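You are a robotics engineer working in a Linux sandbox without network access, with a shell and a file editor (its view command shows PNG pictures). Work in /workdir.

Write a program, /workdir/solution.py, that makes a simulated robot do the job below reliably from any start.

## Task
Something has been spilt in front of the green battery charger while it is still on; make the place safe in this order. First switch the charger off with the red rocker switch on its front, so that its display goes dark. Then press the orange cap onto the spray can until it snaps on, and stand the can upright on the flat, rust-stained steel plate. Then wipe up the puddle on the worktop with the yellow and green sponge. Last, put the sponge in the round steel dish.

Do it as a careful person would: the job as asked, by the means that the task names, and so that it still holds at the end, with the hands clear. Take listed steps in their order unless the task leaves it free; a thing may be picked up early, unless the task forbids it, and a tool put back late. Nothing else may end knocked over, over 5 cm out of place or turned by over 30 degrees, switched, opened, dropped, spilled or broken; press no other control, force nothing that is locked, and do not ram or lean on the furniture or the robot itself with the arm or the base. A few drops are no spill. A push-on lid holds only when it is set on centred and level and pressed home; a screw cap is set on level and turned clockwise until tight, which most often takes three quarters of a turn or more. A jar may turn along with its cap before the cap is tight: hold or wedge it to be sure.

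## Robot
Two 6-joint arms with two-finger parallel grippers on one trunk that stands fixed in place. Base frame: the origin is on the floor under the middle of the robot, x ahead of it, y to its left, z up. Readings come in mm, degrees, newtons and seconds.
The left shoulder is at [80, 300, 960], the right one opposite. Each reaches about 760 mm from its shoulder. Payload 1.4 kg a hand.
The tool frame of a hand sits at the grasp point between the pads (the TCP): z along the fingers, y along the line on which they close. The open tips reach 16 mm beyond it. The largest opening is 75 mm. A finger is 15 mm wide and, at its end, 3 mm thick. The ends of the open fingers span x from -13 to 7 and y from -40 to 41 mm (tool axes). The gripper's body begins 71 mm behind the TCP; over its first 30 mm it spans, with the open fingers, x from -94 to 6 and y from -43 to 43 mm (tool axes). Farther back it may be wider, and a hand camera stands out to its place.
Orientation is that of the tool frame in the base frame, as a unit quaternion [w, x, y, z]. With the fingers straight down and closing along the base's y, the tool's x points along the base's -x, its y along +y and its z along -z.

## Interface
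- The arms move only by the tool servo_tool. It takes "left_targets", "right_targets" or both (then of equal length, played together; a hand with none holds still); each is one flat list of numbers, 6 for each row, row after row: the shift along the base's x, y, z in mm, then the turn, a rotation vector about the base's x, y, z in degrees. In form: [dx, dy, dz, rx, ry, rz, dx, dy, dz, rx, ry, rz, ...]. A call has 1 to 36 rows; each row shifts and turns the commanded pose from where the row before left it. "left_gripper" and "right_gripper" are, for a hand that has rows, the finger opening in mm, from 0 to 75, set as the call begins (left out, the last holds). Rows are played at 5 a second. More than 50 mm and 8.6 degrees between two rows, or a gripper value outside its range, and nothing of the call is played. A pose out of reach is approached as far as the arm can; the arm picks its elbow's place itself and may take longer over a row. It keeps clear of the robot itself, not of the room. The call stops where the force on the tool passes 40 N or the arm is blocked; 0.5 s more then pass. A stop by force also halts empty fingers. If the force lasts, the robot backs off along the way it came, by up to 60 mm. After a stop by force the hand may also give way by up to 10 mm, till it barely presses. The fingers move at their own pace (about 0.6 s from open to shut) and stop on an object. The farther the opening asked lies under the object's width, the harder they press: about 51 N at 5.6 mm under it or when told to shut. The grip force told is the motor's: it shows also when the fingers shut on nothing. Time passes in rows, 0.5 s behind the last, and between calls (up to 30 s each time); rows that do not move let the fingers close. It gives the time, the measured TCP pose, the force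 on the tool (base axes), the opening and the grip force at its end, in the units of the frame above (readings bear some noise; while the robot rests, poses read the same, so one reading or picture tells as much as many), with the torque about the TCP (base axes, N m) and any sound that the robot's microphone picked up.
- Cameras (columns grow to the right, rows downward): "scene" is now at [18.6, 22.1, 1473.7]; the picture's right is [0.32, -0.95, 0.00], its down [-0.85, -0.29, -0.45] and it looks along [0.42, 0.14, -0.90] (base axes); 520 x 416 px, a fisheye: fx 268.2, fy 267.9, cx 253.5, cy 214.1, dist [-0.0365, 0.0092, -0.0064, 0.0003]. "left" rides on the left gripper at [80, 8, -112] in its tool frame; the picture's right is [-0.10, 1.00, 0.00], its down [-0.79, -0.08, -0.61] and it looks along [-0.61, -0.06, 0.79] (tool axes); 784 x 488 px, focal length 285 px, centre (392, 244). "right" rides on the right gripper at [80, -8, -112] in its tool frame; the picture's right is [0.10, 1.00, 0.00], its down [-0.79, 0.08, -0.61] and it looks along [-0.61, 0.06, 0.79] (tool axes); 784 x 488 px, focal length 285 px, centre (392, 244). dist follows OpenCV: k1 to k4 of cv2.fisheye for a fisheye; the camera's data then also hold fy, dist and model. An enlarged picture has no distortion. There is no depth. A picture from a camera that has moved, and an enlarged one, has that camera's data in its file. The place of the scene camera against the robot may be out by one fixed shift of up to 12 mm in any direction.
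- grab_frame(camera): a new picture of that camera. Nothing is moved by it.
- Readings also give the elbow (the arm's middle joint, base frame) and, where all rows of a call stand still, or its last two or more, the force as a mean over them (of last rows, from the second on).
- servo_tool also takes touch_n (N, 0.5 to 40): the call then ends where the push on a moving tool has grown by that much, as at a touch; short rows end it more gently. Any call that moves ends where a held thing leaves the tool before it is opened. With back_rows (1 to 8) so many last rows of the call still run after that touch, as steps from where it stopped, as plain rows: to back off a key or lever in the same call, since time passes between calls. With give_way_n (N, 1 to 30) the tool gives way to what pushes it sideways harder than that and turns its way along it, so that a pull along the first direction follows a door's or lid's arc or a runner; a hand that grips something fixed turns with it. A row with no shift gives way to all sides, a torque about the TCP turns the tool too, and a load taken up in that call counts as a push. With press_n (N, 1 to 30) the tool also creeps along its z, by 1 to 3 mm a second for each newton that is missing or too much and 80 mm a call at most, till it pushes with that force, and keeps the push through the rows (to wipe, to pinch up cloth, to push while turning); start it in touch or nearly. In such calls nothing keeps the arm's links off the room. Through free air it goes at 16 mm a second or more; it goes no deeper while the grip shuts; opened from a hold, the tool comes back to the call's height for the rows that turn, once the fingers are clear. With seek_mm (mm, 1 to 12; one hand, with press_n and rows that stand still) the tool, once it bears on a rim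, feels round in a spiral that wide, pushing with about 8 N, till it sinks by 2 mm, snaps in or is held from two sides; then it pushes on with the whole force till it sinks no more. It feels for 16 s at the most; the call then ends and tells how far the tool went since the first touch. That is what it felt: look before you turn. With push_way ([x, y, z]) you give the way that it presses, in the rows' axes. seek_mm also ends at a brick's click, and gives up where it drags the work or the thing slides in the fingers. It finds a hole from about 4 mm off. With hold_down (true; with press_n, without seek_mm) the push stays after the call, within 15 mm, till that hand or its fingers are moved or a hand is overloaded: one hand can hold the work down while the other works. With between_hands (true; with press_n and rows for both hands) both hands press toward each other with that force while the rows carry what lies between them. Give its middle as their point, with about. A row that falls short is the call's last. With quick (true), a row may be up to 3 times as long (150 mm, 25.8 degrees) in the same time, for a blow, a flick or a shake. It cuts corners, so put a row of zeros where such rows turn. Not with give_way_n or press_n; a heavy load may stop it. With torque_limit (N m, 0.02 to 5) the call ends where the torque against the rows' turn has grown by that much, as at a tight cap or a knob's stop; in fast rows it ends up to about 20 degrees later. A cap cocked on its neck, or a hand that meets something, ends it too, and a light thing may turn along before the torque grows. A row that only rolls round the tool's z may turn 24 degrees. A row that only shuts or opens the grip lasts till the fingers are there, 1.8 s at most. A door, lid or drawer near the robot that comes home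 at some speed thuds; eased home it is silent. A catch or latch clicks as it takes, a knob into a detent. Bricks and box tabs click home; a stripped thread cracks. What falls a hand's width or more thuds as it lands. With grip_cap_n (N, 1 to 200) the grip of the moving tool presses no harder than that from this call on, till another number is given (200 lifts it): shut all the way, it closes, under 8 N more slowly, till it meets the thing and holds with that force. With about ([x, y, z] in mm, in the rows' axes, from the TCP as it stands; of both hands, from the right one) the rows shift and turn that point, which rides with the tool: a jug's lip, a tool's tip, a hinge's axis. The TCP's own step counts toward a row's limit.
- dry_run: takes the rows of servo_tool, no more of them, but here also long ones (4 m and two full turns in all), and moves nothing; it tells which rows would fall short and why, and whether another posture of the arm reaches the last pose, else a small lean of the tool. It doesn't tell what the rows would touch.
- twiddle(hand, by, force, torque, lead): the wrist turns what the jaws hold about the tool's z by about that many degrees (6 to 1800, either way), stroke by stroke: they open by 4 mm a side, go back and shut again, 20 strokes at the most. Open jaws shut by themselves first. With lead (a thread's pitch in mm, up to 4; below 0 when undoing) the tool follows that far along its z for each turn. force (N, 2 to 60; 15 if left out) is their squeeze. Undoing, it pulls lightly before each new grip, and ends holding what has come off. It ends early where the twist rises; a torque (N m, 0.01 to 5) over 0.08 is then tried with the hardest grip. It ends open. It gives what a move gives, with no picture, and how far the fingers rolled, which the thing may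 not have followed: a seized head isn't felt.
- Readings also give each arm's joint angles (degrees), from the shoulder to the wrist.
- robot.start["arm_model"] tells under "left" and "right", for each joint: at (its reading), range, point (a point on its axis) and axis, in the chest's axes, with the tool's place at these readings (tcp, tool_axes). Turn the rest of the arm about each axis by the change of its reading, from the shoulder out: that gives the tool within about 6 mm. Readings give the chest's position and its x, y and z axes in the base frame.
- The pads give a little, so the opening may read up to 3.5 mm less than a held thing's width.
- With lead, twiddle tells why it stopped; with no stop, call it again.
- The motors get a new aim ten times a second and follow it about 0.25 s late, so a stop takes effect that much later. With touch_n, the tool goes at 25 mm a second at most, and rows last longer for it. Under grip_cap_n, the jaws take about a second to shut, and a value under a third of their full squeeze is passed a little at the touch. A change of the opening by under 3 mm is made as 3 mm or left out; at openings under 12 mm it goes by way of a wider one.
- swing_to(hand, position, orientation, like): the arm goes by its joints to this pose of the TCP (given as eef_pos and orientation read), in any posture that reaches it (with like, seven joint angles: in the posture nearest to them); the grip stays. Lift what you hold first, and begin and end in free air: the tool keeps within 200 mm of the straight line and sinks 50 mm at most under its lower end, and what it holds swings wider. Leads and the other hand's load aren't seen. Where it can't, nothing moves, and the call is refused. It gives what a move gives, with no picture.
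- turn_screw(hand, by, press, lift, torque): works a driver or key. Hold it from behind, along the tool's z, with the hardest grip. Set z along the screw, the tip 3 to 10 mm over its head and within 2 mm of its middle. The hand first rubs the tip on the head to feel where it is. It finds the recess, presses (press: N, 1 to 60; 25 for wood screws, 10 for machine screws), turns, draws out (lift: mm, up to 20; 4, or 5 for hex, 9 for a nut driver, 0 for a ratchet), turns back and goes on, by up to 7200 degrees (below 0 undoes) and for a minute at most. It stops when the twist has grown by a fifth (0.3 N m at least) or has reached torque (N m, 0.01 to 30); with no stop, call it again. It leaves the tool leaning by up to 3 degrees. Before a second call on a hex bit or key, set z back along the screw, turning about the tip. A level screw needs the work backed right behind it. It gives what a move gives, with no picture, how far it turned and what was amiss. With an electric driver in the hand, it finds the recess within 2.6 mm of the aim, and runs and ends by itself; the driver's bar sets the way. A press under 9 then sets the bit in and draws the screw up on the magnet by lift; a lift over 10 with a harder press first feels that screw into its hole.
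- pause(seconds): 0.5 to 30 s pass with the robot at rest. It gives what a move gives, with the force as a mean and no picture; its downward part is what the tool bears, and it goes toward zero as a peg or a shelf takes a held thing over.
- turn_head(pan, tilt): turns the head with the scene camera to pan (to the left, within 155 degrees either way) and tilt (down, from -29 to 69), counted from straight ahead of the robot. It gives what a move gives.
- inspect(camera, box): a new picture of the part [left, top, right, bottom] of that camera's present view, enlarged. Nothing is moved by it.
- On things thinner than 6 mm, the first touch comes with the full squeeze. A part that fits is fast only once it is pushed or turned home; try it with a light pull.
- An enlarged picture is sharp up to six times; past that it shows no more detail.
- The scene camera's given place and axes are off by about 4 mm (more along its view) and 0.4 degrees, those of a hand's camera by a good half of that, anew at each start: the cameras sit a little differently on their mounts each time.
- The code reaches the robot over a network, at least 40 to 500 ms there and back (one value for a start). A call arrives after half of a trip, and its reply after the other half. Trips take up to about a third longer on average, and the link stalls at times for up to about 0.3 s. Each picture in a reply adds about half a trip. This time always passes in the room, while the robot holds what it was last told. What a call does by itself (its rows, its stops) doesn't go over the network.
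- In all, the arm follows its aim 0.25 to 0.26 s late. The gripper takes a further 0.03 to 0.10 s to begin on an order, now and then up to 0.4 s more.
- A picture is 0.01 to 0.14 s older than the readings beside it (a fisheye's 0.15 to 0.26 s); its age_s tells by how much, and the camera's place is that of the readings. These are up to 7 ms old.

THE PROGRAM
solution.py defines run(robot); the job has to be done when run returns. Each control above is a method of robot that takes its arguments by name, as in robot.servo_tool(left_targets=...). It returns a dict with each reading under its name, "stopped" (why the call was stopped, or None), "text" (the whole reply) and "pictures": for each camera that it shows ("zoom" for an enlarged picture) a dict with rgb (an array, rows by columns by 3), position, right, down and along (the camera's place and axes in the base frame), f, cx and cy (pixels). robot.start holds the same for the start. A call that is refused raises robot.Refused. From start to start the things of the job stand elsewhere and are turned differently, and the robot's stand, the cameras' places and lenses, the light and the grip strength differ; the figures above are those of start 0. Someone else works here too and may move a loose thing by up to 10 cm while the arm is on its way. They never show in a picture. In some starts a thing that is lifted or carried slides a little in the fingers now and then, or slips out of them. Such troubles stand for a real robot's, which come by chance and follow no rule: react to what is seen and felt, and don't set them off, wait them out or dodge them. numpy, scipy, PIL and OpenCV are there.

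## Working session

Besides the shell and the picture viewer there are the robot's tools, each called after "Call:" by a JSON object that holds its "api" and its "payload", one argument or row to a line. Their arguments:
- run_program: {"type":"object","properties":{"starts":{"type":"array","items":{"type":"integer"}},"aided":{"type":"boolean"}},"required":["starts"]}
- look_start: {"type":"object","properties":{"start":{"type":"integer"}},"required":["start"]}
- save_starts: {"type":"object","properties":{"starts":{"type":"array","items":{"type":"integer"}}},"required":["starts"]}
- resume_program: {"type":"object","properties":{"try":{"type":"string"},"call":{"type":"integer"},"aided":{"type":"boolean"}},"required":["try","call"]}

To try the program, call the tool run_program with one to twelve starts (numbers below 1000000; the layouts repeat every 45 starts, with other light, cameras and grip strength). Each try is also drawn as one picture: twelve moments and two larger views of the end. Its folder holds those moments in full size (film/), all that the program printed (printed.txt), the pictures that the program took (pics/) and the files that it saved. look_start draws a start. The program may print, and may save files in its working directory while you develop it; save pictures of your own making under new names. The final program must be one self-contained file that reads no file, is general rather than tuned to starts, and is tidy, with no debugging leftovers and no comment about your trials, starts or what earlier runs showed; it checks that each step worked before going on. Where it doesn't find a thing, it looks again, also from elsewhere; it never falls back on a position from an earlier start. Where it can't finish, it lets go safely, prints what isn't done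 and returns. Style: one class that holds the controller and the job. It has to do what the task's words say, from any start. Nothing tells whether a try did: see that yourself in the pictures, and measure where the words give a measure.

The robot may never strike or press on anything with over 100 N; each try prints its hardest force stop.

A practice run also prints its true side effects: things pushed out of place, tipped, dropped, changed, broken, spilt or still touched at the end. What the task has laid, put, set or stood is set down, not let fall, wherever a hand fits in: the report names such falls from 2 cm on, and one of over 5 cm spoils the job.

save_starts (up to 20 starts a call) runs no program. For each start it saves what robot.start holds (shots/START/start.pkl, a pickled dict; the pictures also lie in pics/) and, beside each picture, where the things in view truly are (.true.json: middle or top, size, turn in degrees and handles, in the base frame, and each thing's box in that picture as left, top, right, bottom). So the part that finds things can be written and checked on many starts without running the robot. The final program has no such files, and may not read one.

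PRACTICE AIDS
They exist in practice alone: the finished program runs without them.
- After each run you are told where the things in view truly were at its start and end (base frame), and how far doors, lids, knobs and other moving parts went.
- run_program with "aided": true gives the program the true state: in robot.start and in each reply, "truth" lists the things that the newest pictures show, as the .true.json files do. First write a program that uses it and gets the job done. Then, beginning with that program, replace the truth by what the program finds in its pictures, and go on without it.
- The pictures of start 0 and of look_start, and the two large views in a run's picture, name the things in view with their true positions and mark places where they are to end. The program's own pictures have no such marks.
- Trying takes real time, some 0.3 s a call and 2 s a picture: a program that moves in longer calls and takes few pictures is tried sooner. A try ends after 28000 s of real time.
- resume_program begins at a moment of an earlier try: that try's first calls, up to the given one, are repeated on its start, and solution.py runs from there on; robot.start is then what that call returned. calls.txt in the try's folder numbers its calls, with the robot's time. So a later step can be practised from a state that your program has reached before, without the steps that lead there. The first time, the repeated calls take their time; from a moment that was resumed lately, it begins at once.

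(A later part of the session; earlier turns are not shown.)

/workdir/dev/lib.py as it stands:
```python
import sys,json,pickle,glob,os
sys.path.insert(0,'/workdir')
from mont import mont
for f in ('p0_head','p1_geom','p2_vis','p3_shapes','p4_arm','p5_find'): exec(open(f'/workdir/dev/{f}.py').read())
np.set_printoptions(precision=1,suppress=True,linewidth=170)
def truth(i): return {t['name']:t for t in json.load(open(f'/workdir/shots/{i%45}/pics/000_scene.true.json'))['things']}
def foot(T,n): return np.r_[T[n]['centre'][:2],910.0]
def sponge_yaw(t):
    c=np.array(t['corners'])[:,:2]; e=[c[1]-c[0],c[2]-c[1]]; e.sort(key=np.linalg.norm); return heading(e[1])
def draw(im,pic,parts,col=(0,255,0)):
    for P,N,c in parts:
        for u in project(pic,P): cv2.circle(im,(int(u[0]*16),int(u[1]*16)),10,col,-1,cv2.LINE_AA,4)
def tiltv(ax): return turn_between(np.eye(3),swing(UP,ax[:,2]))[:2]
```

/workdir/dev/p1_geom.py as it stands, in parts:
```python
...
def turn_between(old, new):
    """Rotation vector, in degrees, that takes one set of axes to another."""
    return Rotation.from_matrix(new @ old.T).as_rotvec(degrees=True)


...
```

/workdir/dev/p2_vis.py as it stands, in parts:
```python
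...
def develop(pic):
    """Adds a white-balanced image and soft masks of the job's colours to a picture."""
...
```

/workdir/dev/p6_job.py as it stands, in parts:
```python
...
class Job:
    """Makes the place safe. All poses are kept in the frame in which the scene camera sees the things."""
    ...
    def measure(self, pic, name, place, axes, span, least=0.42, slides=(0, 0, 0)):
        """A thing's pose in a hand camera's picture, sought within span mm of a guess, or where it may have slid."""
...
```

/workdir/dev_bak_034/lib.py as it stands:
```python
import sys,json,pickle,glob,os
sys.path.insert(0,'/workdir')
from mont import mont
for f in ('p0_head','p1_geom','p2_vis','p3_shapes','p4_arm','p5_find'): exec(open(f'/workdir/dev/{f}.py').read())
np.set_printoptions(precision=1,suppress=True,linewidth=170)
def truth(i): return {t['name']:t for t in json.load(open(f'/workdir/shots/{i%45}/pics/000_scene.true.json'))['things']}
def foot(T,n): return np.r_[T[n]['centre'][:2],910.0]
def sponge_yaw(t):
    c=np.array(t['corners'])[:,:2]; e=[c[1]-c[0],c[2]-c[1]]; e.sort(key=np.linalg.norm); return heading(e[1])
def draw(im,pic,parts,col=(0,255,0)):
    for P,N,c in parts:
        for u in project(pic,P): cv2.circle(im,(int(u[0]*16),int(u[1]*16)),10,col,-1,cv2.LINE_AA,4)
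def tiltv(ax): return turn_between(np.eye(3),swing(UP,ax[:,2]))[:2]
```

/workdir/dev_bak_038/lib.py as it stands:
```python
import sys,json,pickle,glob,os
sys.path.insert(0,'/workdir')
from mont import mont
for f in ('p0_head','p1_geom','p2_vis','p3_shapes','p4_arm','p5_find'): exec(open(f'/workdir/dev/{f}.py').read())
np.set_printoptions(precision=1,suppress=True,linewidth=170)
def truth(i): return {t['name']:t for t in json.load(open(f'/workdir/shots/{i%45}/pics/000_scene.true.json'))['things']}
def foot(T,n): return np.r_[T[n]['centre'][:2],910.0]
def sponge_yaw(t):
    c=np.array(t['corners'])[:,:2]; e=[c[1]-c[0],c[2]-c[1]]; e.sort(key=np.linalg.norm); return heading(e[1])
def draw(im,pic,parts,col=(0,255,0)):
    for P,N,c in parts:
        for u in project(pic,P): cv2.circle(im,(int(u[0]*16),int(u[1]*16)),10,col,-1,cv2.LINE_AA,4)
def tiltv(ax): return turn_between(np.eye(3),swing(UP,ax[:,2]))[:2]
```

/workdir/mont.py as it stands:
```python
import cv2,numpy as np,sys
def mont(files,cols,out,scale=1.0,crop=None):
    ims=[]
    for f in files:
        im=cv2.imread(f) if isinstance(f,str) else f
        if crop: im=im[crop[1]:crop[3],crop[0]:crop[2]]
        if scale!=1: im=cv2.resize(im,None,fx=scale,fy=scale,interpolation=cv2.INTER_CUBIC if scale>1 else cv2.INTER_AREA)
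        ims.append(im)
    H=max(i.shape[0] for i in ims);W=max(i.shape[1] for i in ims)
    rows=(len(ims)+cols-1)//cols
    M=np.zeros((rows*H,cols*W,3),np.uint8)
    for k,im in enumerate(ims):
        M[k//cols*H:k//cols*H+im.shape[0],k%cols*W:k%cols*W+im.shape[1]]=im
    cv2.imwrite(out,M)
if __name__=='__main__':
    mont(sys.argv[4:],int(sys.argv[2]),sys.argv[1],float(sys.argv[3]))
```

```bash
cd /workdir && sed -n 1,62p runs/045_start144/log.txt | cut -c1-200 | sed -n 20,62p
```

```text
t39 switch_off/press_rocker n3 [-64.3 -27.6 43.3] > [563.9 101.8 1021.8] op0 g40
t41 display_lit/travel n5 [-70.7 84. 12.7] > [493.2 185.7 1037.6] op0 g40 SETTLE x1 w9 miss [-3.5 0.9 4.8 0.2 -0.1 0.2] bias [ 3.9 -0.4 -2.3]
t45 display_lit/travel n16 [-199.6 383.8 57.5] > [290.1 569.7 1097.8] op0 g40 SETTLE x1 w9 miss [-0.1 0.3 2.2 -0.1 -0.3 0. ] bias [ 3.9 -0.4 -2.3]
t47 display_lit/grip n5 [0. 0. 0.] > [290.3 568.8 1097.9] op75 g0
fit09_charger display_lit/display_lit d [13.2 -18. -27.8] rot [1.1 0.9 2.4] share 0.90
GLOW False
t50 park/travel n10 [-51.2 -52.9 10.8] > [240.6 519. 1102.6] op75 g0 SETTLE x1 w9 miss [-0.6 1.  7.4 0.8 -0.7 0.5] bias [ 3.9 -0.4 -2.3]
STEP cap_can
SURVEY sc12 456.0 can [585.5 197.4] 0; cap [545.6 96.8] 0; charger [746. 198.7] -0; plate [545. 329.7] 7; sponge [561.2 -271.5] 68; dish [630. -437.5] 0;
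t55 take_cap/grip n5 [0. 0. 0.] > [240.4 519. 1103.5] op75 g0
t60 take_cap/travel n17 [221.9 -401.5 -135.3] > [458.4 118.7 969.6] op75 g0 SETTLE x1 w9 miss [ 0.2 1.4 4.4 -0.2 -0.  0.7] bias [ 3.9 -0.4 -2.3]
RECHECK sc13 sight/recheck can: 0mm 0.76; plate: 4mm 0.57;
fit14_cap take_cap/sight d [1.2 -1.4 -3.8] rot [2. 0.1 -0.2] share 0.92 shift [-6.4 7.  1. ] skew [-2. -0.1 0. ]
t63 cap_can/take_cap n6 [41.5 -10.4 -35.] > [498.6 109.4 939.9] op75 g0
t64 cap_can/take_cap n4 [0.3 -0.2 4.3] > [499.5 109.1 946.4] op75 g0 SETTLE x2 w4 miss [-0.3 0.1 -1.4 0.3 0.1 0.2] bias [ 4.5 -0.5 2.3]
RECHECK sc15 sight/recheck can: 0mm 0.76; plate: 0mm 0.70;
fit16_cap take_cap/sight d [1. 2.1 -0.4] rot [-0.1 0.3 -0.3] share 0.91 shift [-7.6 4.8 1.2] skew [-1.9 -0.4 -0. ]
t67 cap_can/take_cap n7 [47.4 -10.2 -6.5] > [545.7 96.4 941.2] op75 g0
t69 cap_can/take_cap n5 [-0.1 0.6 -1.9] > [544.5 97.7 938.8] op75 g0 SETTLE x2 w1.8 miss [ 1.1 -0.9 0.2 -0.3 -0.2 0.3] bias [ 4.3 -0.2 0.4]
RECHECK sc17 sight/recheck can: unseen; plate: 0mm 0.57;
fit18_cap take_cap/sight d [0.1 -0.1 -0.1] rot [0.1 0.2 0.1] share 0.89 shift [-7.8 4.9 1.3] skew [-2. -0.6 -0. ]
t71 take_up/grip n5 [0. 0. 0.] > [545.8 97.4 940.5] op64 g52
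t72 cap_can/take_cap n3 [0. -0.3 32.2] > [546.1 98.3 956.9] op64 g52
fit19_cap cap_can/take_cap d [-1.5 1.5 -0.6] rot [1. 2.5 -0.3] share 0.86
t75 snap_cap/travel n5 [-29.3 18.4 54.1] > [518.4 118.4 1012.1] op64 g52 SETTLE x1 w9 miss [-0.6 -1.8 6. -0.4 -0.7 0.2] bias [ 4.3 -0.2 0.4]
t77 snap_cap/travel n6 [-35. 68.2 48.7] > [485.6 182.8 1069.5] op64 g52 SETTLE x1 w9 miss [-0.7 -0.5 4.9 -0.4 -0.7 0.3] bias [ 4.3 -0.2 0.4]
t78 snap_cap/travel n4 [9.6 32.8 32.8] > [493.5 215.8 1096.1] op64 g52 SETTLE x1 w9 miss [-0.7 0.  3.9 -0.4 -0.8 0.4] bias [ 4.3 -0.2 0.4]
fit20_cap snap_cap/align_cap d [1.9 -0.8 1.6] rot [-0. 0.6 0.1] share 0.57
fit21_can snap_cap/align_cap d [-5.1 0.5 1.] rot [-0.3 -0.3 -0.] share 1.00 shift [-2.3 4.1 1. ] skew [-1.7 -0.2 -0. ]
t80 cap_can/snap_cap n2 [-7.6 1.8 -6.4] > [491.3 217.9 1095.] op64 g52 SETTLE x1 w5 miss [-0.7 -1.2 2.4 -0.1 -0.3 0.2] bias [ 4.3 -0.2 0.4]
fit22_cap snap_cap/align_cap d [1.2 -0.8 -0.3] rot [-0.2 -0.1 -0.] share 0.49
fit23_can snap_cap/align_cap d [-0. -0.3 0.] rot [-0.1 -0.1 0.] share 1.00 shift [-2.2 4.2 1.2] skew [-1.6 -0.1 -0. ]
t82 cap_can/snap_cap n8 [48.8 -9.8 9.] > [538.8 208.2 1107.] op64 g53 SETTLE x1 w5 miss [-0.4 -0.8 2.8 -0.2 -0.6 0. ] bias [ 4.3 -0.2 0.4]
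t84 cap_can/snap_cap n7 [43.8 -9.2 1.] > [582.9 198.8 1107.1] op64 g53
t86 cap_can/snap_cap n5 [-1.2 -0.3 5.3] > [583.1 198.1 1107.2] op64 g52
t87 cap_can/snap_cap n5 [-0.5 0.5 2.4] > [582.6 198.6 1108.2] op64 g52 SETTLE x3 w2.5 miss [-0.1 -0.1 1.6 0.1 -0.2 -0.1] bias [ 3.5 -0.2 5.2]
t89 cap_can/snap_cap n4 [-0. -0.1 -23.5] > [583.4 199. 1086.6] op64 g52
fit24_cap snap_cap/align_cap d [-0.1 0.7 0.] rot [0.1 -0.4 0.1] share 0.66
fit25_can snap_cap/align_cap d [0.5 -1.4 0.3] rot [-0. -0.1 0.1] share 1.00 shift [-2.7 5.7 0.9] skew [-1.6 -0.1 -0. ]
t90 cap_can/snap_cap n4 [1.2 -3.3 -9.6] > [582.8 198.8 1080.2] op64 g52 SETTLE x1 w1.6 miss [-0. -0.9 -0.9 0.  0.4 -0. ] bias [ 3.5 -0.2 5.2]
t96 snap_cap/press n25 [0.2 0.8 -7.] > [582.8 197.7 1071.4] op64 g53
t97 cap_can/snap_cap n3 [-0.6 -1. 25.1] > [581.9 197.3 1087.1] op64 g52
t99 cap_can/snap_cap n7 [0.6 0.4 12.8] > [581.8 198.5 1111.6] op64 g52 SETTLE x1 w2.5 miss [ 0.9 -0.6 -1.8 0.1 0.2 0. ] bias [ 3.5 -0.2 5.2]
```

View /workdir/runs/045_start144/film.png

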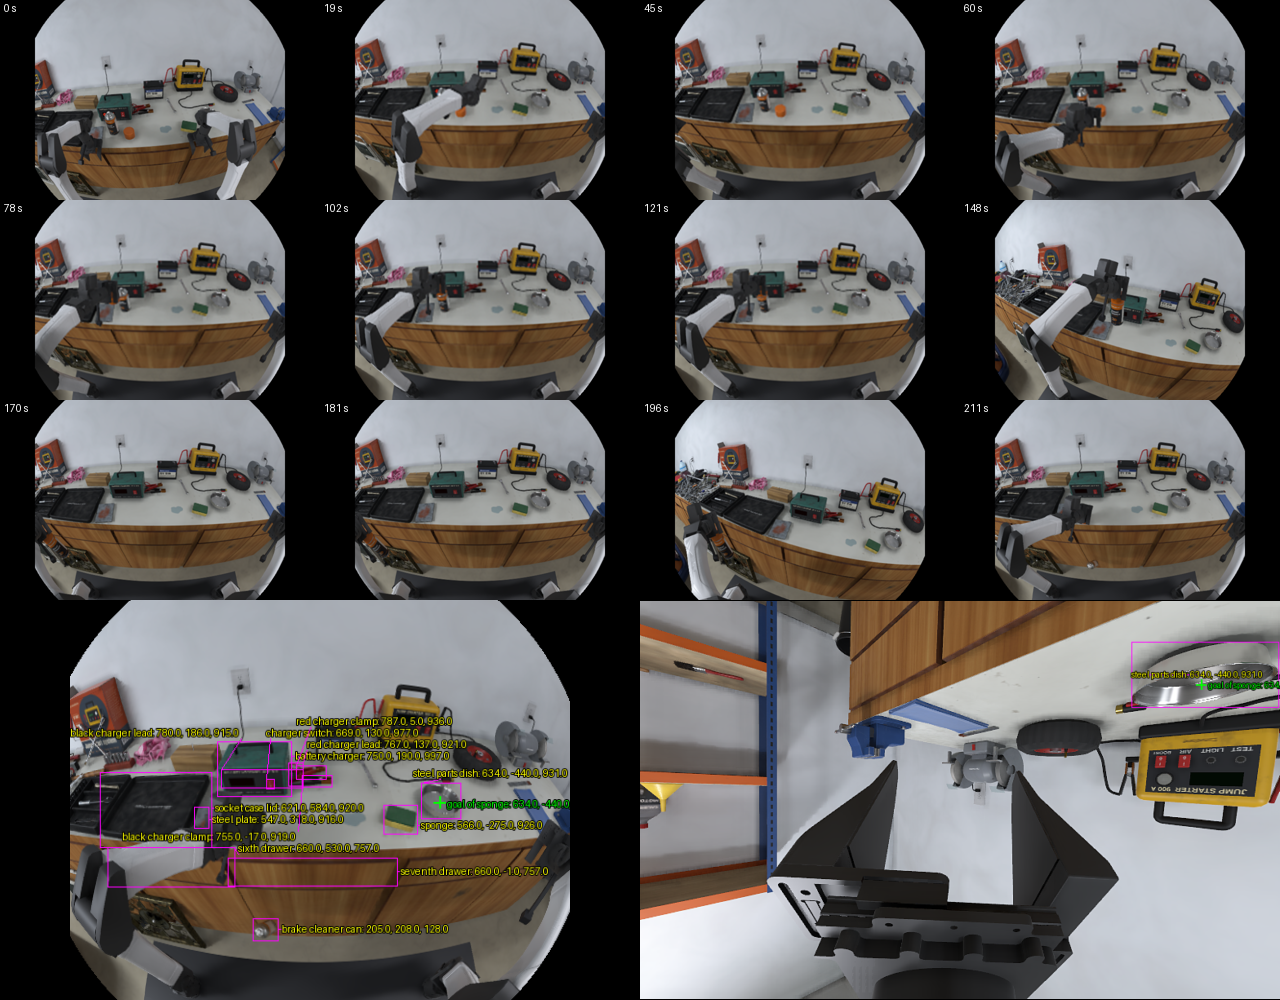

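```bash
cd /workdir && sed -n 63,90p runs/045_start144/log.txt | cut -c1-200; grep -n -i 'heard\|snap\|click' runs/045_start144/calls.txt | cut -c1-200 | head; echo; grep -h 'snap_cap/press' runs/04[45]*/log.txt runs/03[68]*/log.txt| cut -c1-120 | awk '{print}' | head -60
```

```text
t101 cap_can/snap_cap n5 [0.1 -0. -24.7] > [582.4 197.7 1086.9] op64 g52
fit26_cap snap_cap/align_cap d [0.3 -0.5 0.1] rot [-0.1 -0.2 0.1] share 0.67
fit27_can snap_cap/align_cap d [-2. -0.5 -0.3] rot [0. -0. 0.] share 1.00 shift [-0.6 6.2 1.2] skew [-1.6 -0. -0. ]
t102 cap_can/snap_cap n4 [-3. 0.2 -4.] > [582.3 198.4 1080.5] op64 g52 SETTLE x1 w1.6 miss [ 0.3 -0. -1.3 0.2 0.2 0. ] bias [ 3.5 -0.2 5.2]
t108 snap_cap/press n25 [-0.2 -0. -6.6] > [581.6 198.3 1070.4] op64 g52
t109 cap_can/snap_cap n3 [-1. -0. 22.] > [581.1 197.9 1088.5] op64 g52
t111 cap_can/snap_cap n6 [1.9 0.2 12.8] > [581.7 198.5 1112.3] op64 g52
t112 cap_can/snap_cap n4 [0.9 -0. -2.3] > [581.8 198. 1111.] op64 g52 SETTLE x2 w2.5 miss [ 0.8 0.4 -1.3 -0.1 0.1 0.1] bias [ 4.3 -0.3 2.9]
t114 cap_can/snap_cap n5 [-0.1 0.2 -23.3] > [583.3 199.1 1087.1] op64 g52
fit28_cap snap_cap/align_cap d [-0.1 -0.2 0.5] rot [0.1 0.2 -0.1] share 0.69
fit29_can snap_cap/align_cap d [0.2 1.6 0.2] rot [0. -0. 0.1] share 1.00 shift [-0.8 4.6 1. ] skew [-1.6 -0. -0. ]
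t116 cap_can/snap_cap n4 [-0.2 2.3 -5.4] > [582.8 197.3 1078.4] op64 g52 SETTLE x1 w1.6 miss [-0.2 1.3 0.3 0.1 0.1 0.1] bias [ 4.3 -0.3 2.9]
t121 snap_cap/press n25 [0.4 -1.4 -8.3] > [583.4 197.4 1071.8] op64 g52
t122 cap_can/snap_cap n3 [0.3 0.2 25.9] > [583.7 197.6 1091.] op64 g52
t124 cap_can/snap_cap n6 [-0.6 1.6 13.4] > [582.1 198.5 1112.1] op64 g51
t126 cap_can/snap_cap n4 [0.8 0.3 -3.6] > [582.5 199.7 1106.3] op64 g52
t127 cap_can/snap_cap n5 [0.3 -1.4 1.5] > [582.5 199. 1111.8] op64 g51
t129 cap_can/snap_cap n4 [-0.2 -0.6 -1.6] > [583.2 198.1 1107.7] op64 g52 SETTLE x4 w2.5 miss [-0.6 0.5 1.5 -0. -0.  0.1] bias [ 5. -1.5 0.4]
t130 cap_can/snap_cap n4 [-0.3 0.2 -22.3] > [582.7 197.8 1084.] op64 g52
fit30_cap snap_cap/align_cap d [0.2 0.3 0.3] rot [-0. -0.4 0.2] share 0.60
fit31_can snap_cap/align_cap d [-1.4 -1.3 0.1] rot [0. -0. 0.] share 1.00 shift [0.5 5.9 0.9] skew [-1.6 0.  0. ]
t132 cap_can/snap_cap n4 [-1.4 -2.2 -7.5] > [583.3 198.7 1074.9] op64 g51
t133 cap_can/snap_cap n5 [-0.7 -0.6 3.1] > [582.5 197.4 1077.5] op64 g52 SETTLE x2 w1.6 miss [ 0.  0.9 0.9 -0. -0.4 0.1] bias [ 4.3 -1.8 3.6]
STOP stopped in row 18 (left hand): the arm was blocked; the commanded pose
t138 snap_cap/press n25 [0.1 -0.9 -8.7] > [589.6 195.6 1068.6] op64 g52 snap
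TROUBLE cap_can RuntimeError('the left arm was stopped (stopped in row 18 (left hand): the arm was blocked; the commanded pose is now the measured one)')
STEP regroup
t140 park/travel n7 [-34.6 11.7 147.9] > [538.9 209.5 1178.2] op64 g51

t89 snap_cap/press n25 [-0.6 -0.4 -7.6] > [595.5 253.1 1068.3] op65 g50
t102 snap_cap/press n25 [-1.3 0.2 -6.3] > [593.1 255.2 1066.8] op65 g49 snap
t93 snap_cap/press n25 [0.3 -0.2 -5.7] > [626.1 238.9 1067.6] op64 g58 snap
t100 snap_cap/press n25 [0.2 1.4 -7.6] > [536.7 255. 1067.6] op65 g52 snap
t113 snap_cap/press n25 [0. 0.1 -6.9] > [566.2 252. 1067.8] op64 g53 snap
t110 snap_cap/press n25 [-0.8 -0.1 -7.4] > [579.8 187.1 1068.4] op65 g60 snap
t86 snap_cap/press n25 [0.3 0.6 -6.8] > [618.6 240.5 1068.3] op64 g58 snap
t89 snap_cap/press n25 [-0.1 -0.4 -6.5] > [565.1 245.9 1068.2] op65 g60 snap
t124 snap_cap/press n25 [1.2 0.3 -6.1] > [649. 246.3 1068.8] op64 g58 snap
t113 snap_cap/press n25 [0.4 0.4 -6.1] > [596.1 271.7 1068.6] op64 g54 snap
t98 snap_cap/press n25 [-0.9 -0.3 -8.2] > [453.6 236.3 1066.3] op64 g53 snap
t90 snap_cap/press n25 [-0.2 -0.4 -9.] > [512.1 272.9 1067.7] op64 g55 snap
t97 snap_cap/press n25 [0.1 -0.2 -6.7] > [563.8 247.7 1069.1] op65 g56 snap
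t136 snap_cap/press n25 [-0.8 -0.4 -8.3] > [645.1 248.8 1070.2] op64 g58
t150 snap_cap/press n25 [-0. -0.1 -8.2] > [646.4 248.6 1070.3] op64 g58
t164 snap_cap/press n25 [0.4 0.8 -6.8] > [645.8 249.1 1068.4] op64 g58 snap
t107 snap_cap/press n25 [0.2 0.6 -6.8] > [535.8 251.8 1067.7] op64 g51 snap
t107 snap_cap/press n25 [-1.2 -0.7 -6.8] > [547.2 231.6 1069.8] op64 g55 snap
t115 snap_cap/press n25 [-0. 0.1 -9.3] > [506.4 176.3 1068.9] op64 g54 snap
t102 snap_cap/press n25 [0.4 -0.5 -7.3] > [523.1 193.5 1067.3] op64 g51 snap
t93 snap_cap/press n25 [-0.7 -0.6 -7.9] > [602. 240.4 1072.7] op64 g53
t107 snap_cap/press n25 [-0.5 0.4 -5.] > [602.4 241.2 1070.4] op64 g53
t120 snap_cap/press n25 [-0.1 -1.2 -6.8] > [603.6 238.6 1068.4] op64 g53 snap
t96 snap_cap/press n25 [0.2 0.8 -7.] > [582.8 197.7 1071.4] op64 g53
t108 snap_cap/press n25 [-0.2 -0. -6.6] > [581.6 198.3 1070.4] op64 g52
t121 snap_cap/press n25 [0.4 -1.4 -8.3] > [583.4 197.4 1071.8] op64 g52
t138 snap_cap/press n25 [0.1 -0.9 -8.7] > [589.6 195.6 1068.6] op64 g52 snap
t153 snap_cap/press n25 [0.7 -0.3 -6.5] > [466.4 234.2 1069.6] op64 g52 snap
t117 snap_cap/press n25 [0.1 0.4 -6.6] > [505.1 200.6 1067.2] op65 g51 snap
t96 snap_cap/press n25 [0.2 -0.1 -8.] > [511.5 287.1 1067.5] op65 g55 snap
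t84 snap_cap/press n25 [0.2 0.3 -7.7] > [572.7 251.2 1069.2] op65 g57 snap
t103 snap_cap/press n25 [-0.4 -0.1 -8.5] > [556.5 174.9 1069.5] op64 g58 snap
t106 snap_cap/press n25 [0.8 0.4 -9.] > [560.2 237.9 1069.5] op64 g50 snap
t91 snap_cap/press n25 [0.1 0.5 -5.8] > [551.3 248.7 1068.5] op65 g57 snap
t106 snap_cap/press n25 [-0.3 -0.3 -6.] > [547.6 264.5 1067.2] op65 g56 snap
t99 snap_cap/press n25 [-0.5 0.1 -5.] > [644.9 254.1 1067.5] op64 g56 snap
t90 snap_cap/press n25 [0.1 0.1 -6.4] > [607.5 275.5 1068.3] op64 g54 snap
t97 snap_cap/press n25 [0.7 0.3 -8.] > [601.5 233.2 1067.6] op64 g52 snap
t98 snap_cap/press n25 [-0. -0. -7.] > [588.3 236.5 1069.1] op64 g51 snap
t116 snap_cap/press n25 [0.5 -0.1 -6.4] > [504.8 237.4 1068.7] op64 g58 snap
t96 snap_cap/press n25 [0.1 -0.8 -5.8] > [514.3 215.9 1065.2] op64 g55 snap
t97 snap_cap/press n25 [0.1 0.8 -7.4] > [571.5 242.3 1066.9] op64 g53 snap
t95 snap_cap/press n25 [-0.2 0.7 -8.8] > [571.8 246.5 1068.4] op64 g50 snap
t97 snap_cap/press n25 [-0. 0. -6.8] > [679.4 276.9 1068.6] op64 g57 snap
t87 snap_cap/press n25 [0. 0.3 -8.1] > [533. 253.7 1066.8] op65 g50 snap
t87 snap_cap/press n25 [1.2 0.6 -6.4] > [597.2 254.3 1069.6] op65 g50 snap
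t86 snap_cap/press n25 [-0.8 -0.9 -6.7] > [597.9 257.2 1067.8] op65 g58 snap
t93 snap_cap/press n25 [-0.9 1.1 -6.] > [552.7 186.5 1067.5] op65 g50 snap
t101 snap_cap/press n25 [-1.3 0.2 -6.3] > [655.5 298.1 1069.7] op64 g54 snap
t98 snap_cap/press n25 [-0.2 -0.1 -7.8] > [622.4 235.1 1068.] op64 g49 snap
t95 snap_cap/press n25 [0.2 0.1 -7.9] > [593.2 253. 1068.4] op64 g56 snap
t103 snap_cap/press n25 [0. -1.5 -6.6] > [569.5 263. 1068.4] op65 g53 snap
t113 snap_cap/press n25 [-0.5 -0.7 -6.3] > [565.3 254.7 1067.9] op64 g53 snap
t93 snap_cap/press n25 [0.5 -0.2 -7.9] > [538.8 251.3 1068.7] op64 g51 snap
t93 snap_cap/press n25 [-0.1 -1.5 -7.1] > [566.1 246.9 1067.3] op65 g56 snap
t86 snap_cap/press n25 [-0.3 0.2 -8.1] > [651.7 232.9 1069.7] op64 g50 snap
```

```bash
cd /workdir && head -5 runs/045_start144/calls.txt | cut -c1-250; awk 'NR>=60 && NR<=76' runs/045_start144/calls.txt | cut -c1-140; for f in runs/03[1-8]_start*/log.txt runs/04*_start*/log.txt; do n=$(grep -c 'snap_cap/press' $f); if [ $n -gt 1 ]; then echo "$f $n"; fi; done; ls runs/03[1-8]_start*/log.txt runs/04*_start*/log.txt | wc -l; ls dev
```

```text
1 1.3 s swing_to
2 3.8 s servo_tool
3 5.2 s swing_to
4 7.6 s servo_tool
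5 8.8 s turn_head
60 85.6 s servo_tool
61 87.2 s servo_tool
62 88.6 s servo_tool
63 88.7 s inspect
64 90.2 s servo_tool
65 96.0 s servo_tool
66 97.2 s servo_tool
67 99.2 s servo_tool
68 100.8 s servo_tool
69 100.8 s inspect
70 102.4 s servo_tool
71 108.0 s servo_tool
72 109.2 s servo_tool
73 111.0 s servo_tool
74 112.5 s servo_tool
75 114.1 s servo_tool
76 114.2 s inspect
runs/037_start29/log.txt 2
runs/044_start127/log.txt 2
runs/045_start138/log.txt 3
runs/045_start143/log.txt 3
runs/045_start144/log.txt 4
110
an1.py
an10.py
an11.py
an12.py
an13.py
an14.py
an15.py
an16.py
an17.py
an18.py
an19.py
an2.py
an20.py
an21.py
an22.py
an23.py
an24.py
an25.py
an26.py
an27.py
an28.py
an29.py
an3.py
an30.py
an31.py
an32.py
an33.py
an34.py
an35.py
an4.py
an40.py
an41.py
an42.py
an43.py
an44.py
an45.py
an46.py
an47.py
an5.py
an6.py
an7.py
an8.py
an9.py
base.py
build.sh
dbg.py
e1.py
e10.py
e2.py
e3.py
e4.py
e5.py
e6.py
e7.py
e8.py
e9.py
ed.py
fake.py
lib.py
old_p6.py
p0_head.py
p1_geom.py
p2_old.py
p2_vis.py
p3_shapes.py
p4_arm.py
p5_find.py
p5_old.py
p6_job.py
show.py
sim.py
soft.py
sum.py
```

```bash
cd /workdir && cat > dev/an48.py <<'E'
import re
exec(open('dev/lib.py').read()); exec(open('dev/p6_job.py').read())
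newbal=balanced
def oldbal(image):
    top, bottom = image.max(2), image.min(2)
    pale = (top - bottom < 0.2 * top) & (top > 0.35) & (top < 0.97)
    if pale.mean() > 0.03:
        white = np.median(image[pale], 0); image = image * np.float32(white.mean() / white)
    return image
np.set_printoptions(precision=2)
for d in ('044_start127','045_start138','045_start143','045_start144','037_start29'):
    L=open(f'runs/{d}/log.txt').read().split('\n')
    for i,l in enumerate(L):
        if 'snap_cap/press' in l:
            fs=[m[1] for x in L[max(i-7,0):i] if (m:=re.search(r'(fit\d+_ca[np]) ',x))][-2:]; out=[]
            for f in fs:
                p,name,place,axes,a,k=pickle.load(open(f'runs/{d}/{f}.pkl','rb')); r=[]
                for balanced in (oldbal,newbal): r.append(Job.measure(None,develop(p),name,place,axes,*a,**k))
                out.append(f'{f} {np.linalg.norm(r[0][0]-r[1][0]):.2f}mm {np.linalg.norm(turn_between(r[0][1],r[1][1])):.2f}deg')
            print(d,*out,l.split('>')[1],L[i-1].split('miss')[1].split('bias')[0])
E
python3 dev/an48.py
cat > solution.py <<'E'
import json
def run(robot):
    r = robot.grab_frame(camera="left")
    for t in r["truth"]:
        if t["name"] in ("lid", "brake cleaner can"): print(json.dumps(t))
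    for k in ("left_eef_pos", "left_orientation", "left_wrist_force", "left_wrist_torque", "left_joint angles"): print(k, robot.start[k])
E
```

```text
044_start127 fit24_cap 0.03mm 0.96deg fit25_can 0.01mm 0.01deg  [595.5 253.1 1068.3] op65 g50  [ 0.6 0.4 0.6 0. -0.4 -0.1] 
044_start127 fit26_cap 0.08mm 0.06deg fit27_can 0.00mm 0.02deg  [593.1 255.2 1066.8] op65 g49 snap  [ 1.3 -0.2 -0.7 0. -0.1 -0.1] 
045_start138 fit30_cap 0.01mm 0.05deg fit31_can 0.00mm 0.00deg  [645.1 248.8 1070.2] op64 g58  [ 0.8 0.4 1.3 0.  0.3 -0. ] 
045_start138 fit32_cap 0.01mm 0.02deg fit33_can 0.00mm 0.01deg  [646.4 248.6 1070.3] op64 g58  [ 0.  0.1 1.2 -0.1 0.2 -0. ] 
045_start138 fit34_cap 0.01mm 0.03deg fit35_can 0.01mm 0.01deg  [645.8 249.1 1068.4] op64 g58 snap  [-0.4 -0.8 -0.2 0.  0.1 0. ] 
045_start143 fit24_cap 0.03mm 0.95deg fit25_can 0.00mm 0.01deg  [602. 240.4 1072.7] op64 g53  [ 0.7 0.6 0.9 -0. -0.3 0.2] 
045_start143 fit26_cap 0.02mm 0.27deg fit27_can 0.01mm 0.00deg  [602.4 241.2 1070.4] op64 g53  [ 0.2 -0.3 -0.9 0.1 0.  0.1] 
045_start143 fit28_cap 0.01mm 0.03deg fit29_can 0.00mm 0.01deg  [603.6 238.6 1068.4] op64 g53 snap  [ 0.1 1.2 -0.3 -0.2 -0.1 0. ] 
045_start144 fit24_cap 0.03mm 0.02deg fit25_can 0.00mm 0.00deg  [582.8 197.7 1071.4] op64 g53  [-0. -0.9 -0.9 0.  0.4 -0. ] 
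045_start144 fit26_cap 0.02mm 0.16deg fit27_can 0.01mm 0.00deg  [581.6 198.3 1070.4] op64 g52  [ 0.3 -0. -1.3 0.2 0.2 0. ] 
045_start144 fit28_cap 0.05mm 0.04deg fit29_can 0.00mm 0.00deg  [583.4 197.4 1071.8] op64 g52  [-0.2 1.3 0.3 0.1 0.1 0.1] Traceback (most recent call last):
  File "/workdir/dev/an48.py", line 20, in <module>
    print(d,*out,l.split('>')[1],L[i-1].split('miss')[1].split('bias')[0])
                                 ~~~~~~~~~~~~~~~~~~~~^^^
IndexError: list index out of range
```

Call:
{"api": "resume_program", "payload": {
  "try": "runs/045_start144",
  "call": 64,
  "aided": true
}}

```text
start 144: the program ran to its end; ended at 90 s after 1 calls; force stops 0; side effects: lubricant can/cap is still touched; sponge was laid on the spill, not wiped over it; picture: runs/046_start144/film.png
truly, at the start (base frame, mm): charger switch middle [669.0, 130.0, 979.0], turned to 12.0 degrees (shut -12.0, open 12.0); brake cleaner can middle [587.0, 190.0, 991.0], turned -106.0 degrees; steel plate middle [547.0, 318.0, 916.0], turned -173.0 degrees; sponge middle [566.0, -275.0, 926.0]; steel parts dish middle [634.0, -440.0, 931.0], turned -7.0 degrees; lid middle [550.0, 90.0, 933.0], turned -90.0 degrees; socket case lid middle [621.0, 584.0, 920.0], turned to -0.0 degrees (shut 180.0, open 0.0); sixth drawer middle [660.0, 530.0, 757.0], slid to 0.0 (shut 0.0, open 420.0); battery charger middle [750.0, 190.0, 997.0], turned -90.0 degrees; eighth drawer middle [660.0, -555.0, 757.0], slid to 0.0 (shut 0.0, open 420.0); black charger lead middle [780.0, 186.0, 915.0]; red charger lead middle [767.0, 137.0, 921.0]; seventh drawer middle [660.0, -1.0, 757.0], slid to 0.0 (shut 0.0, open 420.0); 13 mm wrench middle [816.0, -210.0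, 914.0], turned 10.0 degrees
truly, at the end (base frame, mm): charger switch middle [669.0, 130.0, 977.0], turned to -12.0 degrees (shut -12.0, open 12.0); brake cleaner can middle [587.0, 190.0, 991.0], turned -106.0 degrees; steel plate middle [547.0, 318.0, 916.0], turned -173.0 degrees; sponge middle [566.0, -275.0, 926.0]; steel parts dish middle [634.0, -440.0, 931.0], turned -7.0 degrees; lid middle [584.0, 194.0, 1075.0], turned -86.0 degrees; battery charger middle [750.0, 190.0, 997.0], turned -90.0 degrees; red charger lead middle [767.0, 137.0, 921.0]; black charger lead middle [780.0, 186.0, 915.0]; red charger clamp middle [787.0, 5.0, 936.0], turned -162.0 degrees; black charger clamp middle [755.0, -17.0, 919.0], turned 180.0 degrees; seventh drawer middle [660.0, -1.0, 757.0], slid to 0.0 (shut 0.0, open 420.0); nail middle [880.0, 480.0, 998.0], slid to 0.0 (shut 0.0, open 32.0); socket case lid middle [621.0, 584.0, 920.0], turned to -0.0 degrees (shut 180.0, open 0.0); timber block middle [880.0, 480.0, 948.0], turned -94.0 degrees; charger cord middle [982.0, 334.0, 979.0]
truly, parts that move: charger switch turns from -12 (shut) to 12 (open) degrees: 12 at the start, -12 to 12 on the way, -12 at the end; socket case lid turns from 180 (shut) to 0 (open) degrees: -0 at the start, -0 to -0 on the way, -0 at the end; sixth drawer slides from 0 (shut) to 420 (open) mm: 0 at the start, 0 to 0 on the way, 0 at the end; eighth drawer slides from 0 (shut) to 420 (open) mm: 0 at the start, 0 to 0 on the way, 0 at the end; seventh drawer slides from 0 (shut) to 420 (open) mm: 0 at the start, 0 to 0 on the way, 0 at the end; nail slides from 0 (shut) to 32 (open) mm: 0 at the start, 0 to 0 on the way, 0 at the end
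{"name": "brake cleaner can", "centre": [587.0, 190.0, 991.0], "size": [66.0, 66.0, 162.0], "yaw": -106.0, "tilt": 0, "foot_top_z": [910.0, 1071.0]}
{"name": "lid", "centre": [584.0, 194.0, 1075.0], "size": [66.0, 66.0, 46.0], "yaw": -86.0, "tilt": 4, "foot_top_z": [1049.0, 1100.0]}
left_eef_pos [585.3, 193.0, 1079.4]
left_orientation [0.563, 0.09, 0.82, -0.045]
left_wrist_force [-1.2, 0.9, -1.0]
left_wrist_torque [-0.01, -0.05, -0.04]
left_joint angles [11.9, 12.3, 0.0, 93.9, 5.1, 90.9, -1.3]
```

```bash
cd /workdir && grep -h 'fit\(19\|2[0-9]\|3[0-5]\)_ca[pn] ' runs/045_start138/log.txt runs/045_start143/log.txt | cut -c1-150; python3 mont.py v/m1.png 4 0.62 runs/045_start144/fit18_cap.jpg runs/045_start144/fit19_cap.jpg runs/045_start144/fit24_cap.jpg runs/045_start144/fit25_can.jpg runs/045_start144/fit22_cap.jpg runs/045_start144/fit23_can.jpg  runs/045_start143/fit24_cap.jpg runs/045_start143/fit25_can.jpg; python3 -c "
import cv2; print(cv2.imread('v/m1.png').shape, cv2.imread('runs/045_start144/fit24_cap.jpg').shape)"
```

```text
fit20_cap take_cap/sight d [6.3 8. -15.7] rot [2.6 2.6 0.4] share 0.91 shift [-9.7 -4.8 10.5] skew [-2.5 -2.6 0. ]
fit22_cap take_cap/sight d [-0.5 2.8 0.3] rot [-0.1 0.4 -1.2] share 0.85 shift [-9.4 -7.6 9.9] skew [-2.5 -3. -0. ]
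fit24_cap take_cap/sight d [1.6 -0.3 -0.2] rot [-0. 0.1 -0.2] share 0.86 shift [-11.  -7.3 10.1] skew [-2.5 -3.1 -0. ]
fit25_cap cap_can/take_cap d [0.5 2.2 0.1] rot [-0.2 0.3 0.2] share 0.82
fit26_cap snap_cap/align_cap d [-1.9 -0.4 0.7] rot [-0.1 -0.7 -0.] share 0.56
fit27_can snap_cap/align_cap d [-6.9 -4.1 1.7] rot [-0.8 -0.5 -0.1] share 1.00 shift [-3.5 -4.2 9.3] skew [-1.7 -2.6 -0. ]
fit28_cap snap_cap/align_cap d [-0. 0.1 -0.2] rot [-0. -0. -0.] share 0.55
fit29_can snap_cap/align_cap d [-0.2 -1.5 -0.2] rot [-0.1 -0.2 -0.1] share 1.00 shift [-3.1 -2.8 9.9] skew [-1.6 -2.4 -0. ]
fit30_cap snap_cap/align_cap d [2. -0.9 -1.1] rot [0.1 1.2 -0.5] share 0.59
fit31_can snap_cap/align_cap d [2.2 1.2 1.7] rot [0. -0. -0.] share 1.00 shift [-5.2 -4.  8.2] skew [-1.6 -2.3 -0. ]
fit32_cap snap_cap/align_cap d [-1.2 0.4 0.1] rot [0.3 0.5 -0.2] share 0.64
fit33_can snap_cap/align_cap d [-2.4 0.5 -0.2] rot [-0. -0. -0.] share 1.00 shift [-2.8 -4.5 8.4] skew [-1.6 -2.3 -0. ]
fit34_cap snap_cap/align_cap d [0.1 0.6 -1.2] rot [0.3 0.4 -0.2] share 0.69
fit35_can snap_cap/align_cap d [0.1 0. -0.5] rot [0. -0. 0.3] share 1.00 shift [-2.9 -4.5 8.9] skew [-1.6 -2.3 -0. ]
fit19_cap cap_can/take_cap d [0.4 -1.2 -0.1] rot [-0.1 0.4 0.2] share 0.83
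fit20_cap snap_cap/align_cap d [-1.9 0.1 0.2] rot [0.1 -0.3 -0.1] share 0.55
fit21_can snap_cap/align_cap d [-5.2 4.3 1.4] rot [0.4 -0.4 -0.2] share 1.00 shift [ 5.1 -0.9 -13.2] skew [-2.2 3.1 0. ]
fit22_cap snap_cap/align_cap d [-0.4 -0. 0.3] rot [-0.1 -0.1 -0.] share 0.52
fit23_can snap_cap/align_cap d [-0.3 0.4 0.6] rot [0. -0.3 -0.1] share 1.00 shift [ 5.7 -1.3 -13.4] skew [-2.2 3.4 0. ]
fit24_cap snap_cap/align_cap d [1.7 -0.5 -1.] rot [-0.1 0.3 -0.5] share 0.65
fit25_can snap_cap/align_cap d [1.9 -0.4 1.] rot [0. -0. 0.1] share 1.00 shift [ 3.8 -0.8 -14.5] skew [-2.2 3.5 0. ]
fit26_cap snap_cap/align_cap d [0.9 -0.2 0.5] rot [-0.2 -1.6 -0.2] share 0.71
fit27_can snap_cap/align_cap d [-2.2 0.3 0.3] rot [-0. -0. -0.1] share 1.00 shift [ 6.  -1.2 -14.8] skew [-2.2 3.5 0. ]
fit28_cap snap_cap/align_cap d [-0.2 0.1 -0.5] rot [0.2 -0.7 -0.4] share 0.69
fit29_can snap_cap/align_cap d [-0. -2. -0.5] rot [-0. -0.1 0.3] share 1.00 shift [ 6.1  0.8 -14.3] skew [-2.2 3.6 0. ]
(606, 1944, 3) (488, 784, 3)
```

View /workdir/v/m1.png

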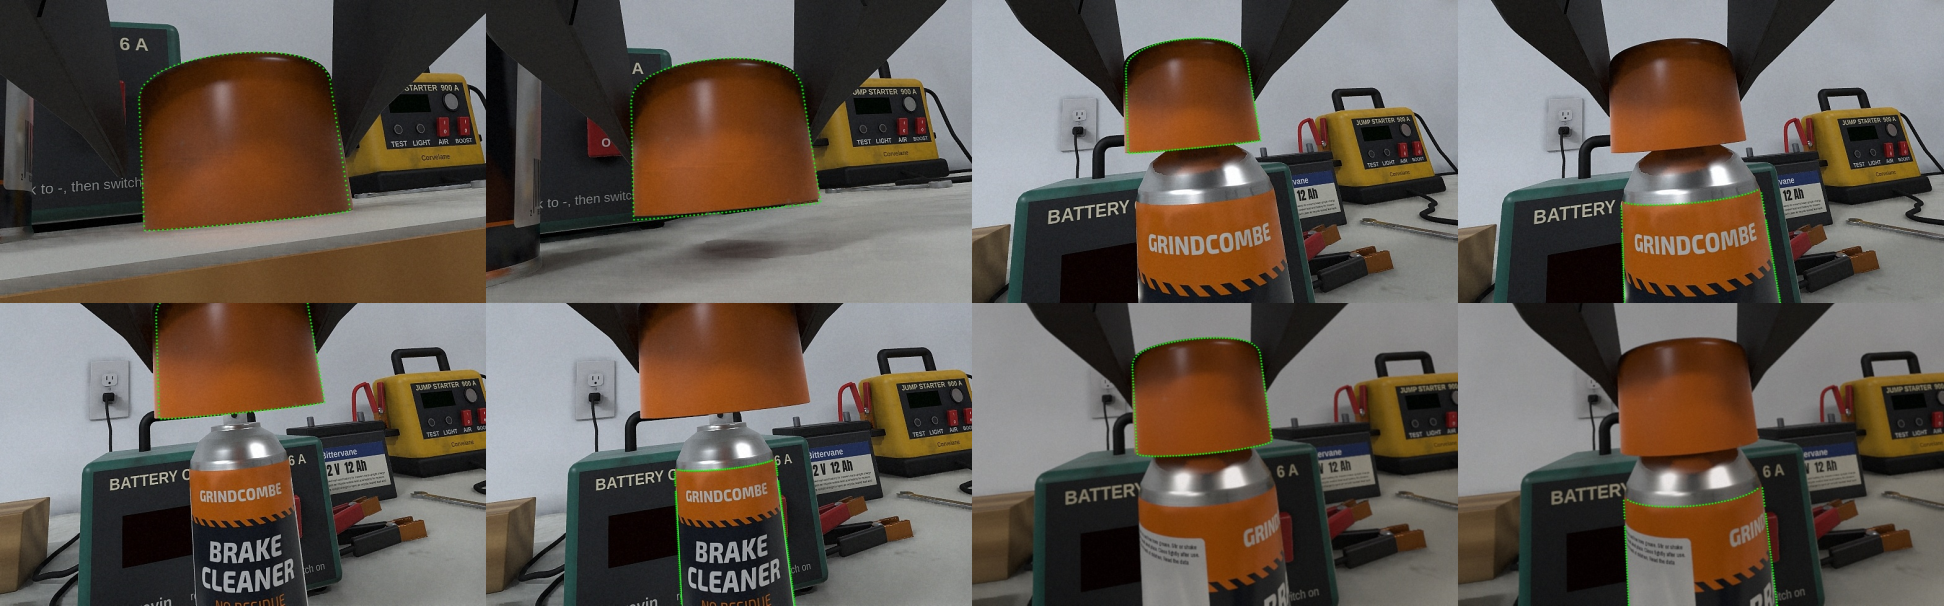

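```bash
cd /workdir && echo 139; sed -n 1,12p runs/045_start139/log.txt | cut -c1-170; for s in 138 139; do echo == $s; grep -B7 -A8 "TROUBLE.*sponge" runs/045_start$s/log.txt | grep -v 'RECHECK\|STEP' | cut -c1-190; done; echo == 145; grep -B6 -A8 "TROUBLE" runs/045_start145/log.txt | cut -c1-190
```

```text
139
STEP unfold
TROUBLE unfold Refused('it found no way there; nothing moved')
STEP switch_off
SURVEY sc03 472.0 cap [562.9 136.6] -0; sponge [532. -233.] 99; charger [764.3 236.9] -1; can [537.1 250.9] 0; plate [587. 365.4] -0; dish [697.5 -314.5] 0;
t9 press_rocker/grip n5 [0. 0. 0.] > [244.8 313.5 875.4] op0 g35
t12 press_rocker/travel n6 [148.7 10. 8.8] > [387.6 322.3 881.8] op0 g35 SETTLE x1 w9 miss [ 2.1 1.1 1.1 -0.1 0.1 -0.1] bias [0. 0. 0.]
t15 press_rocker/travel n11 [45.5 -124.1 92.3] > [437.1 200.6 973.3] op0 g35 SETTLE x1 w9 miss [-1.1 0.4 -2.7 0.1 0.4 -0.1] bias [0. 0. 0.]
t18 press_rocker/travel n8 [140.3 -101.4 51.] > [578.1 98. 1029.8] op0 g36 SETTLE x1 w9 miss [ 1.5 1.3 -1.  0.1 -0.2 -0. ] bias [0. 0. 0.]
RECHECK sc05 sight/recheck cap: unseen; can: unseen; plate: unseen;
fit06_rocker press_rocker/sight d [-13. -0.2 0.1] rot [-0.6 -0.1 -1.1] share 1.00 shift [13.  0.2 -0.1] skew [0. 0. 0.]
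t22 switch_off/press_rocker n6 [30.3 35.9 -30.6] > [622.1 133.7 1000.] op0 g35 SETTLE x1 w4 miss [-0. -0.4 3.4 -0.2 -0.2 -0.1] bias [0. 0. 0.]
RECHECK sc07 sight/recheck cap: 0mm 0.77; can: unseen; plate: unseen;
== 138
t271 grasp_sponge/travel n18 [298.3 200.3 -111.5] > [536.9 -323.5 1003.3] op75 g0 SETTLE x1 w9 miss [ 3.1 -0.5 -1.5 0.2 -0.1 -0.2] bias [0. 0. 0.]
fit66_sponge grasp_sponge/sight d [0.7 2.6 -2.6] rot [-3.1 -1.1 0.2] share 0.72 shift [ 1.2 -7.8 2.8] skew [3.1 1.1 0. ]
t276 take_sponge/grasp_sponge n7 [6.5 33. -44.3] > [546.2 -296.5 965.] op75 g0
t277 take_sponge/grasp_sponge n4 [1.7 -1.2 -4.1] > [546.9 -297.2 956.8] op75 g0 SETTLE x2 w4 miss [ 1.2 -0.3 3.7 0.1 -0.3 -0.2] bias [ 1.7 -0.9 -4.1]
fit68_sponge grasp_sponge/sight d [0.6 0. -0.5] rot [0.5 0.2 0.1] share 0.38
TROUBLE wipe RuntimeError('the sponge is not where it was')
t281 regroup/grip n5 [0. 0. 0.] > [238.8 519.4 1112.5] op75 g0
t283 regroup/grip n5 [0. 0. 0.] > [546.8 -297.4 956.4] op75 g0
t286 park/travel n6 [-14.9 25.8 120.9] > [534.4 -275.7 1069.7] op75 g0
t287 park/travel n2 [-1.5 2.2 12.2] > [533. -272.9 1080.9] op75 g0 SETTLE x2 w9 miss [ 0.7 -0.5 -2. -0.3 -0.2 -0.1] bias [1.1 1.1 4.2]
t290 park/travel n13 [-153.1 -146.5 -15.5] > [382.7 -416.3 1075.5] op75 g0 SETTLE x1 w9 miss [-0.4 -1. -4.3 -0.6 0.5 -0.4] bias [1.1 1.1 4.2]
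t293 park/travel n7 [-142.3 -101.7 38.2] > [240.4 -517.2 1113.8] op75 g0 SETTLE x1 w9 miss [-0.4 -2.8 -3.8 -0.6 0.5 -0.3] bias [1.1 1.1 4.2]
== 139
SURVEY sc56 472.0 sponge [533. -234.1] 96; charger [761.2 235.1] 0; capped can [595.2 374.1] 0; plate [586.9 365.6] 1; dish [697.5 -314.5] 0;
t205 grasp_sponge/grip n5 [0. 0. 0.] > [398.4 -298.8 886.9] op75 g0
t208 grasp_sponge/travel n5 [2. -4.5 67.3] > [401.4 -302.5 952.8] op75 g0 SETTLE x1 w9 miss [-1. -0.7 0.7 0.1 0.1 -0. ] bias [0. 0. 0.]
t210 grasp_sponge/travel n10 [102.4 54.7 69.2] > [501.5 -249.5 1024.1] op75 g0 SETTLE x1 w9 miss [ 0.9 1.4 -0.6 0.2 0.3 0.2] bias [0. 0. 0.]
t212 grasp_sponge/travel n3 [29. 22.1 -21.2] > [529.7 -229.4 1004.1] op75 g0 SETTLE x1 w9 miss [-1.1 0.7 -2.1 0.1 0.8 -0.1] bias [0. 0. 0.]
fit58_sponge grasp_sponge/sight d [-39.2 -24.4 14.4] rot [1.4 1.7 2.8] share 0.25
TROUBLE wipe RuntimeError('the sponge is not where it was')
t216 regroup/grip n5 [0. 0. 0.] > [239.2 518.9 1108.5] op75 g0
t218 regroup/grip n5 [0. 0. 0.] > [529.8 -229.2 1004.] op75 g0
t223 park/travel n20 [-292.8 -294.4 108.1] > [240.4 -520.4 1108.7] op75 g0 SETTLE x1 w9 miss [-0.4 0.4 1.3 -0. -0.2 0. ] bias [0. 0. 0.]
SURVEY sc61 472.0 sponge [496.5 -228.5] 100; charger [764.6 237.] -1; capped can [595.1 373.9] 0; plate [587. 365.7] 1; dish [697.5 -316.] 0;
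t233 grasp_sponge/grip n5 [0. 0. 0.] > [240.3 -520.7 1109.2] op75 g0
t237 grasp_sponge/travel n15 [255.5 287.8 -107.3] > [492.8 -234.7 1005.2] op75 g0 SETTLE x1 w9 miss [ 1.4 0.5 -2.2 -0.1 0.1 -0.2] bias [0. 0. 0.]
== 145
t82 cap_can/take_cap n5 [1.6 -0.1 3.9] > [506.4 138.1 940.5] op75 g0 SETTLE x3 w1.8 miss [-0.6 0.8 -1.5 0.3 0.5 -0.3] bias [ 3. -1.1 0.9]
RECHECK sc17 sight/recheck can: unseen; plate: 4mm 0.36;
fit18_cap take_cap/sight d [1.4 1.8 -0.] rot [-0.2 -0.2 -0.] share 0.88 shift [ 1.7 -5.7 2.7] skew [-0. -2.8 -0. ]
t85 cap_can/take_cap n4 [-0.1 2.9 -2.5] > [506.8 138.7 939.7] op75 g0 SETTLE x1 w1.8 miss [-1.  0.1 -0.7 0.  0.2 -0.1] bias [ 3. -1.1 0.9]
t87 take_up/grip n5 [0. 0. 0.] > [506.9 138.4 939.6] op64 g53
t88 cap_can/take_cap n3 [-0.9 0.4 31.2] > [506.8 138.8 963.6] op65 g0
TROUBLE cap_can RuntimeError('the cap has slipped out of the fingers')
STEP regroup
t91 regroup/grip n5 [0. 0. 0.] > [506.7 138.8 964.1] op75 g0
t93 park/travel n6 [-57.2 -29.5 110.9] > [450.4 111.8 1082.] op75 g0 SETTLE x1 w9 miss [-0.4 -0. -1.1 -0.1 0.5 0. ] bias [ 3. -1.1 0.9]
t98 park/travel n17 [-207.5 412.8 37.2] > [242.4 518.9 1114.2] op75 g0 SETTLE x1 w9 miss [-2.4 1.1 -0.1 0.5 0.3 -0.1] bias [ 3. -1.1 0.9]
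t99 park/travel n2 [-2.1 -2.6 -6.6] > [242.7 518.9 1112.9] op75 g0 SETTLE x1 w9 miss [-2.7 1.1 -2.9 0.2 0.5 -0.2] bias [ 3. -1.1 0.9]
t101 regroup/grip n5 [0. 0. 0.] > [238.2 -519.5 1109.2] op75 g0
STEP cap_can
SURVEY sc21 416.0 cap [505.7 138.9] -0; sponge [545.9 -210.1] 125; charger [707.5 240.5] -1; can [463.9 235.6] 0; plate [529.9 369.6] -0; dish [553.5 -365.5] 0;
```

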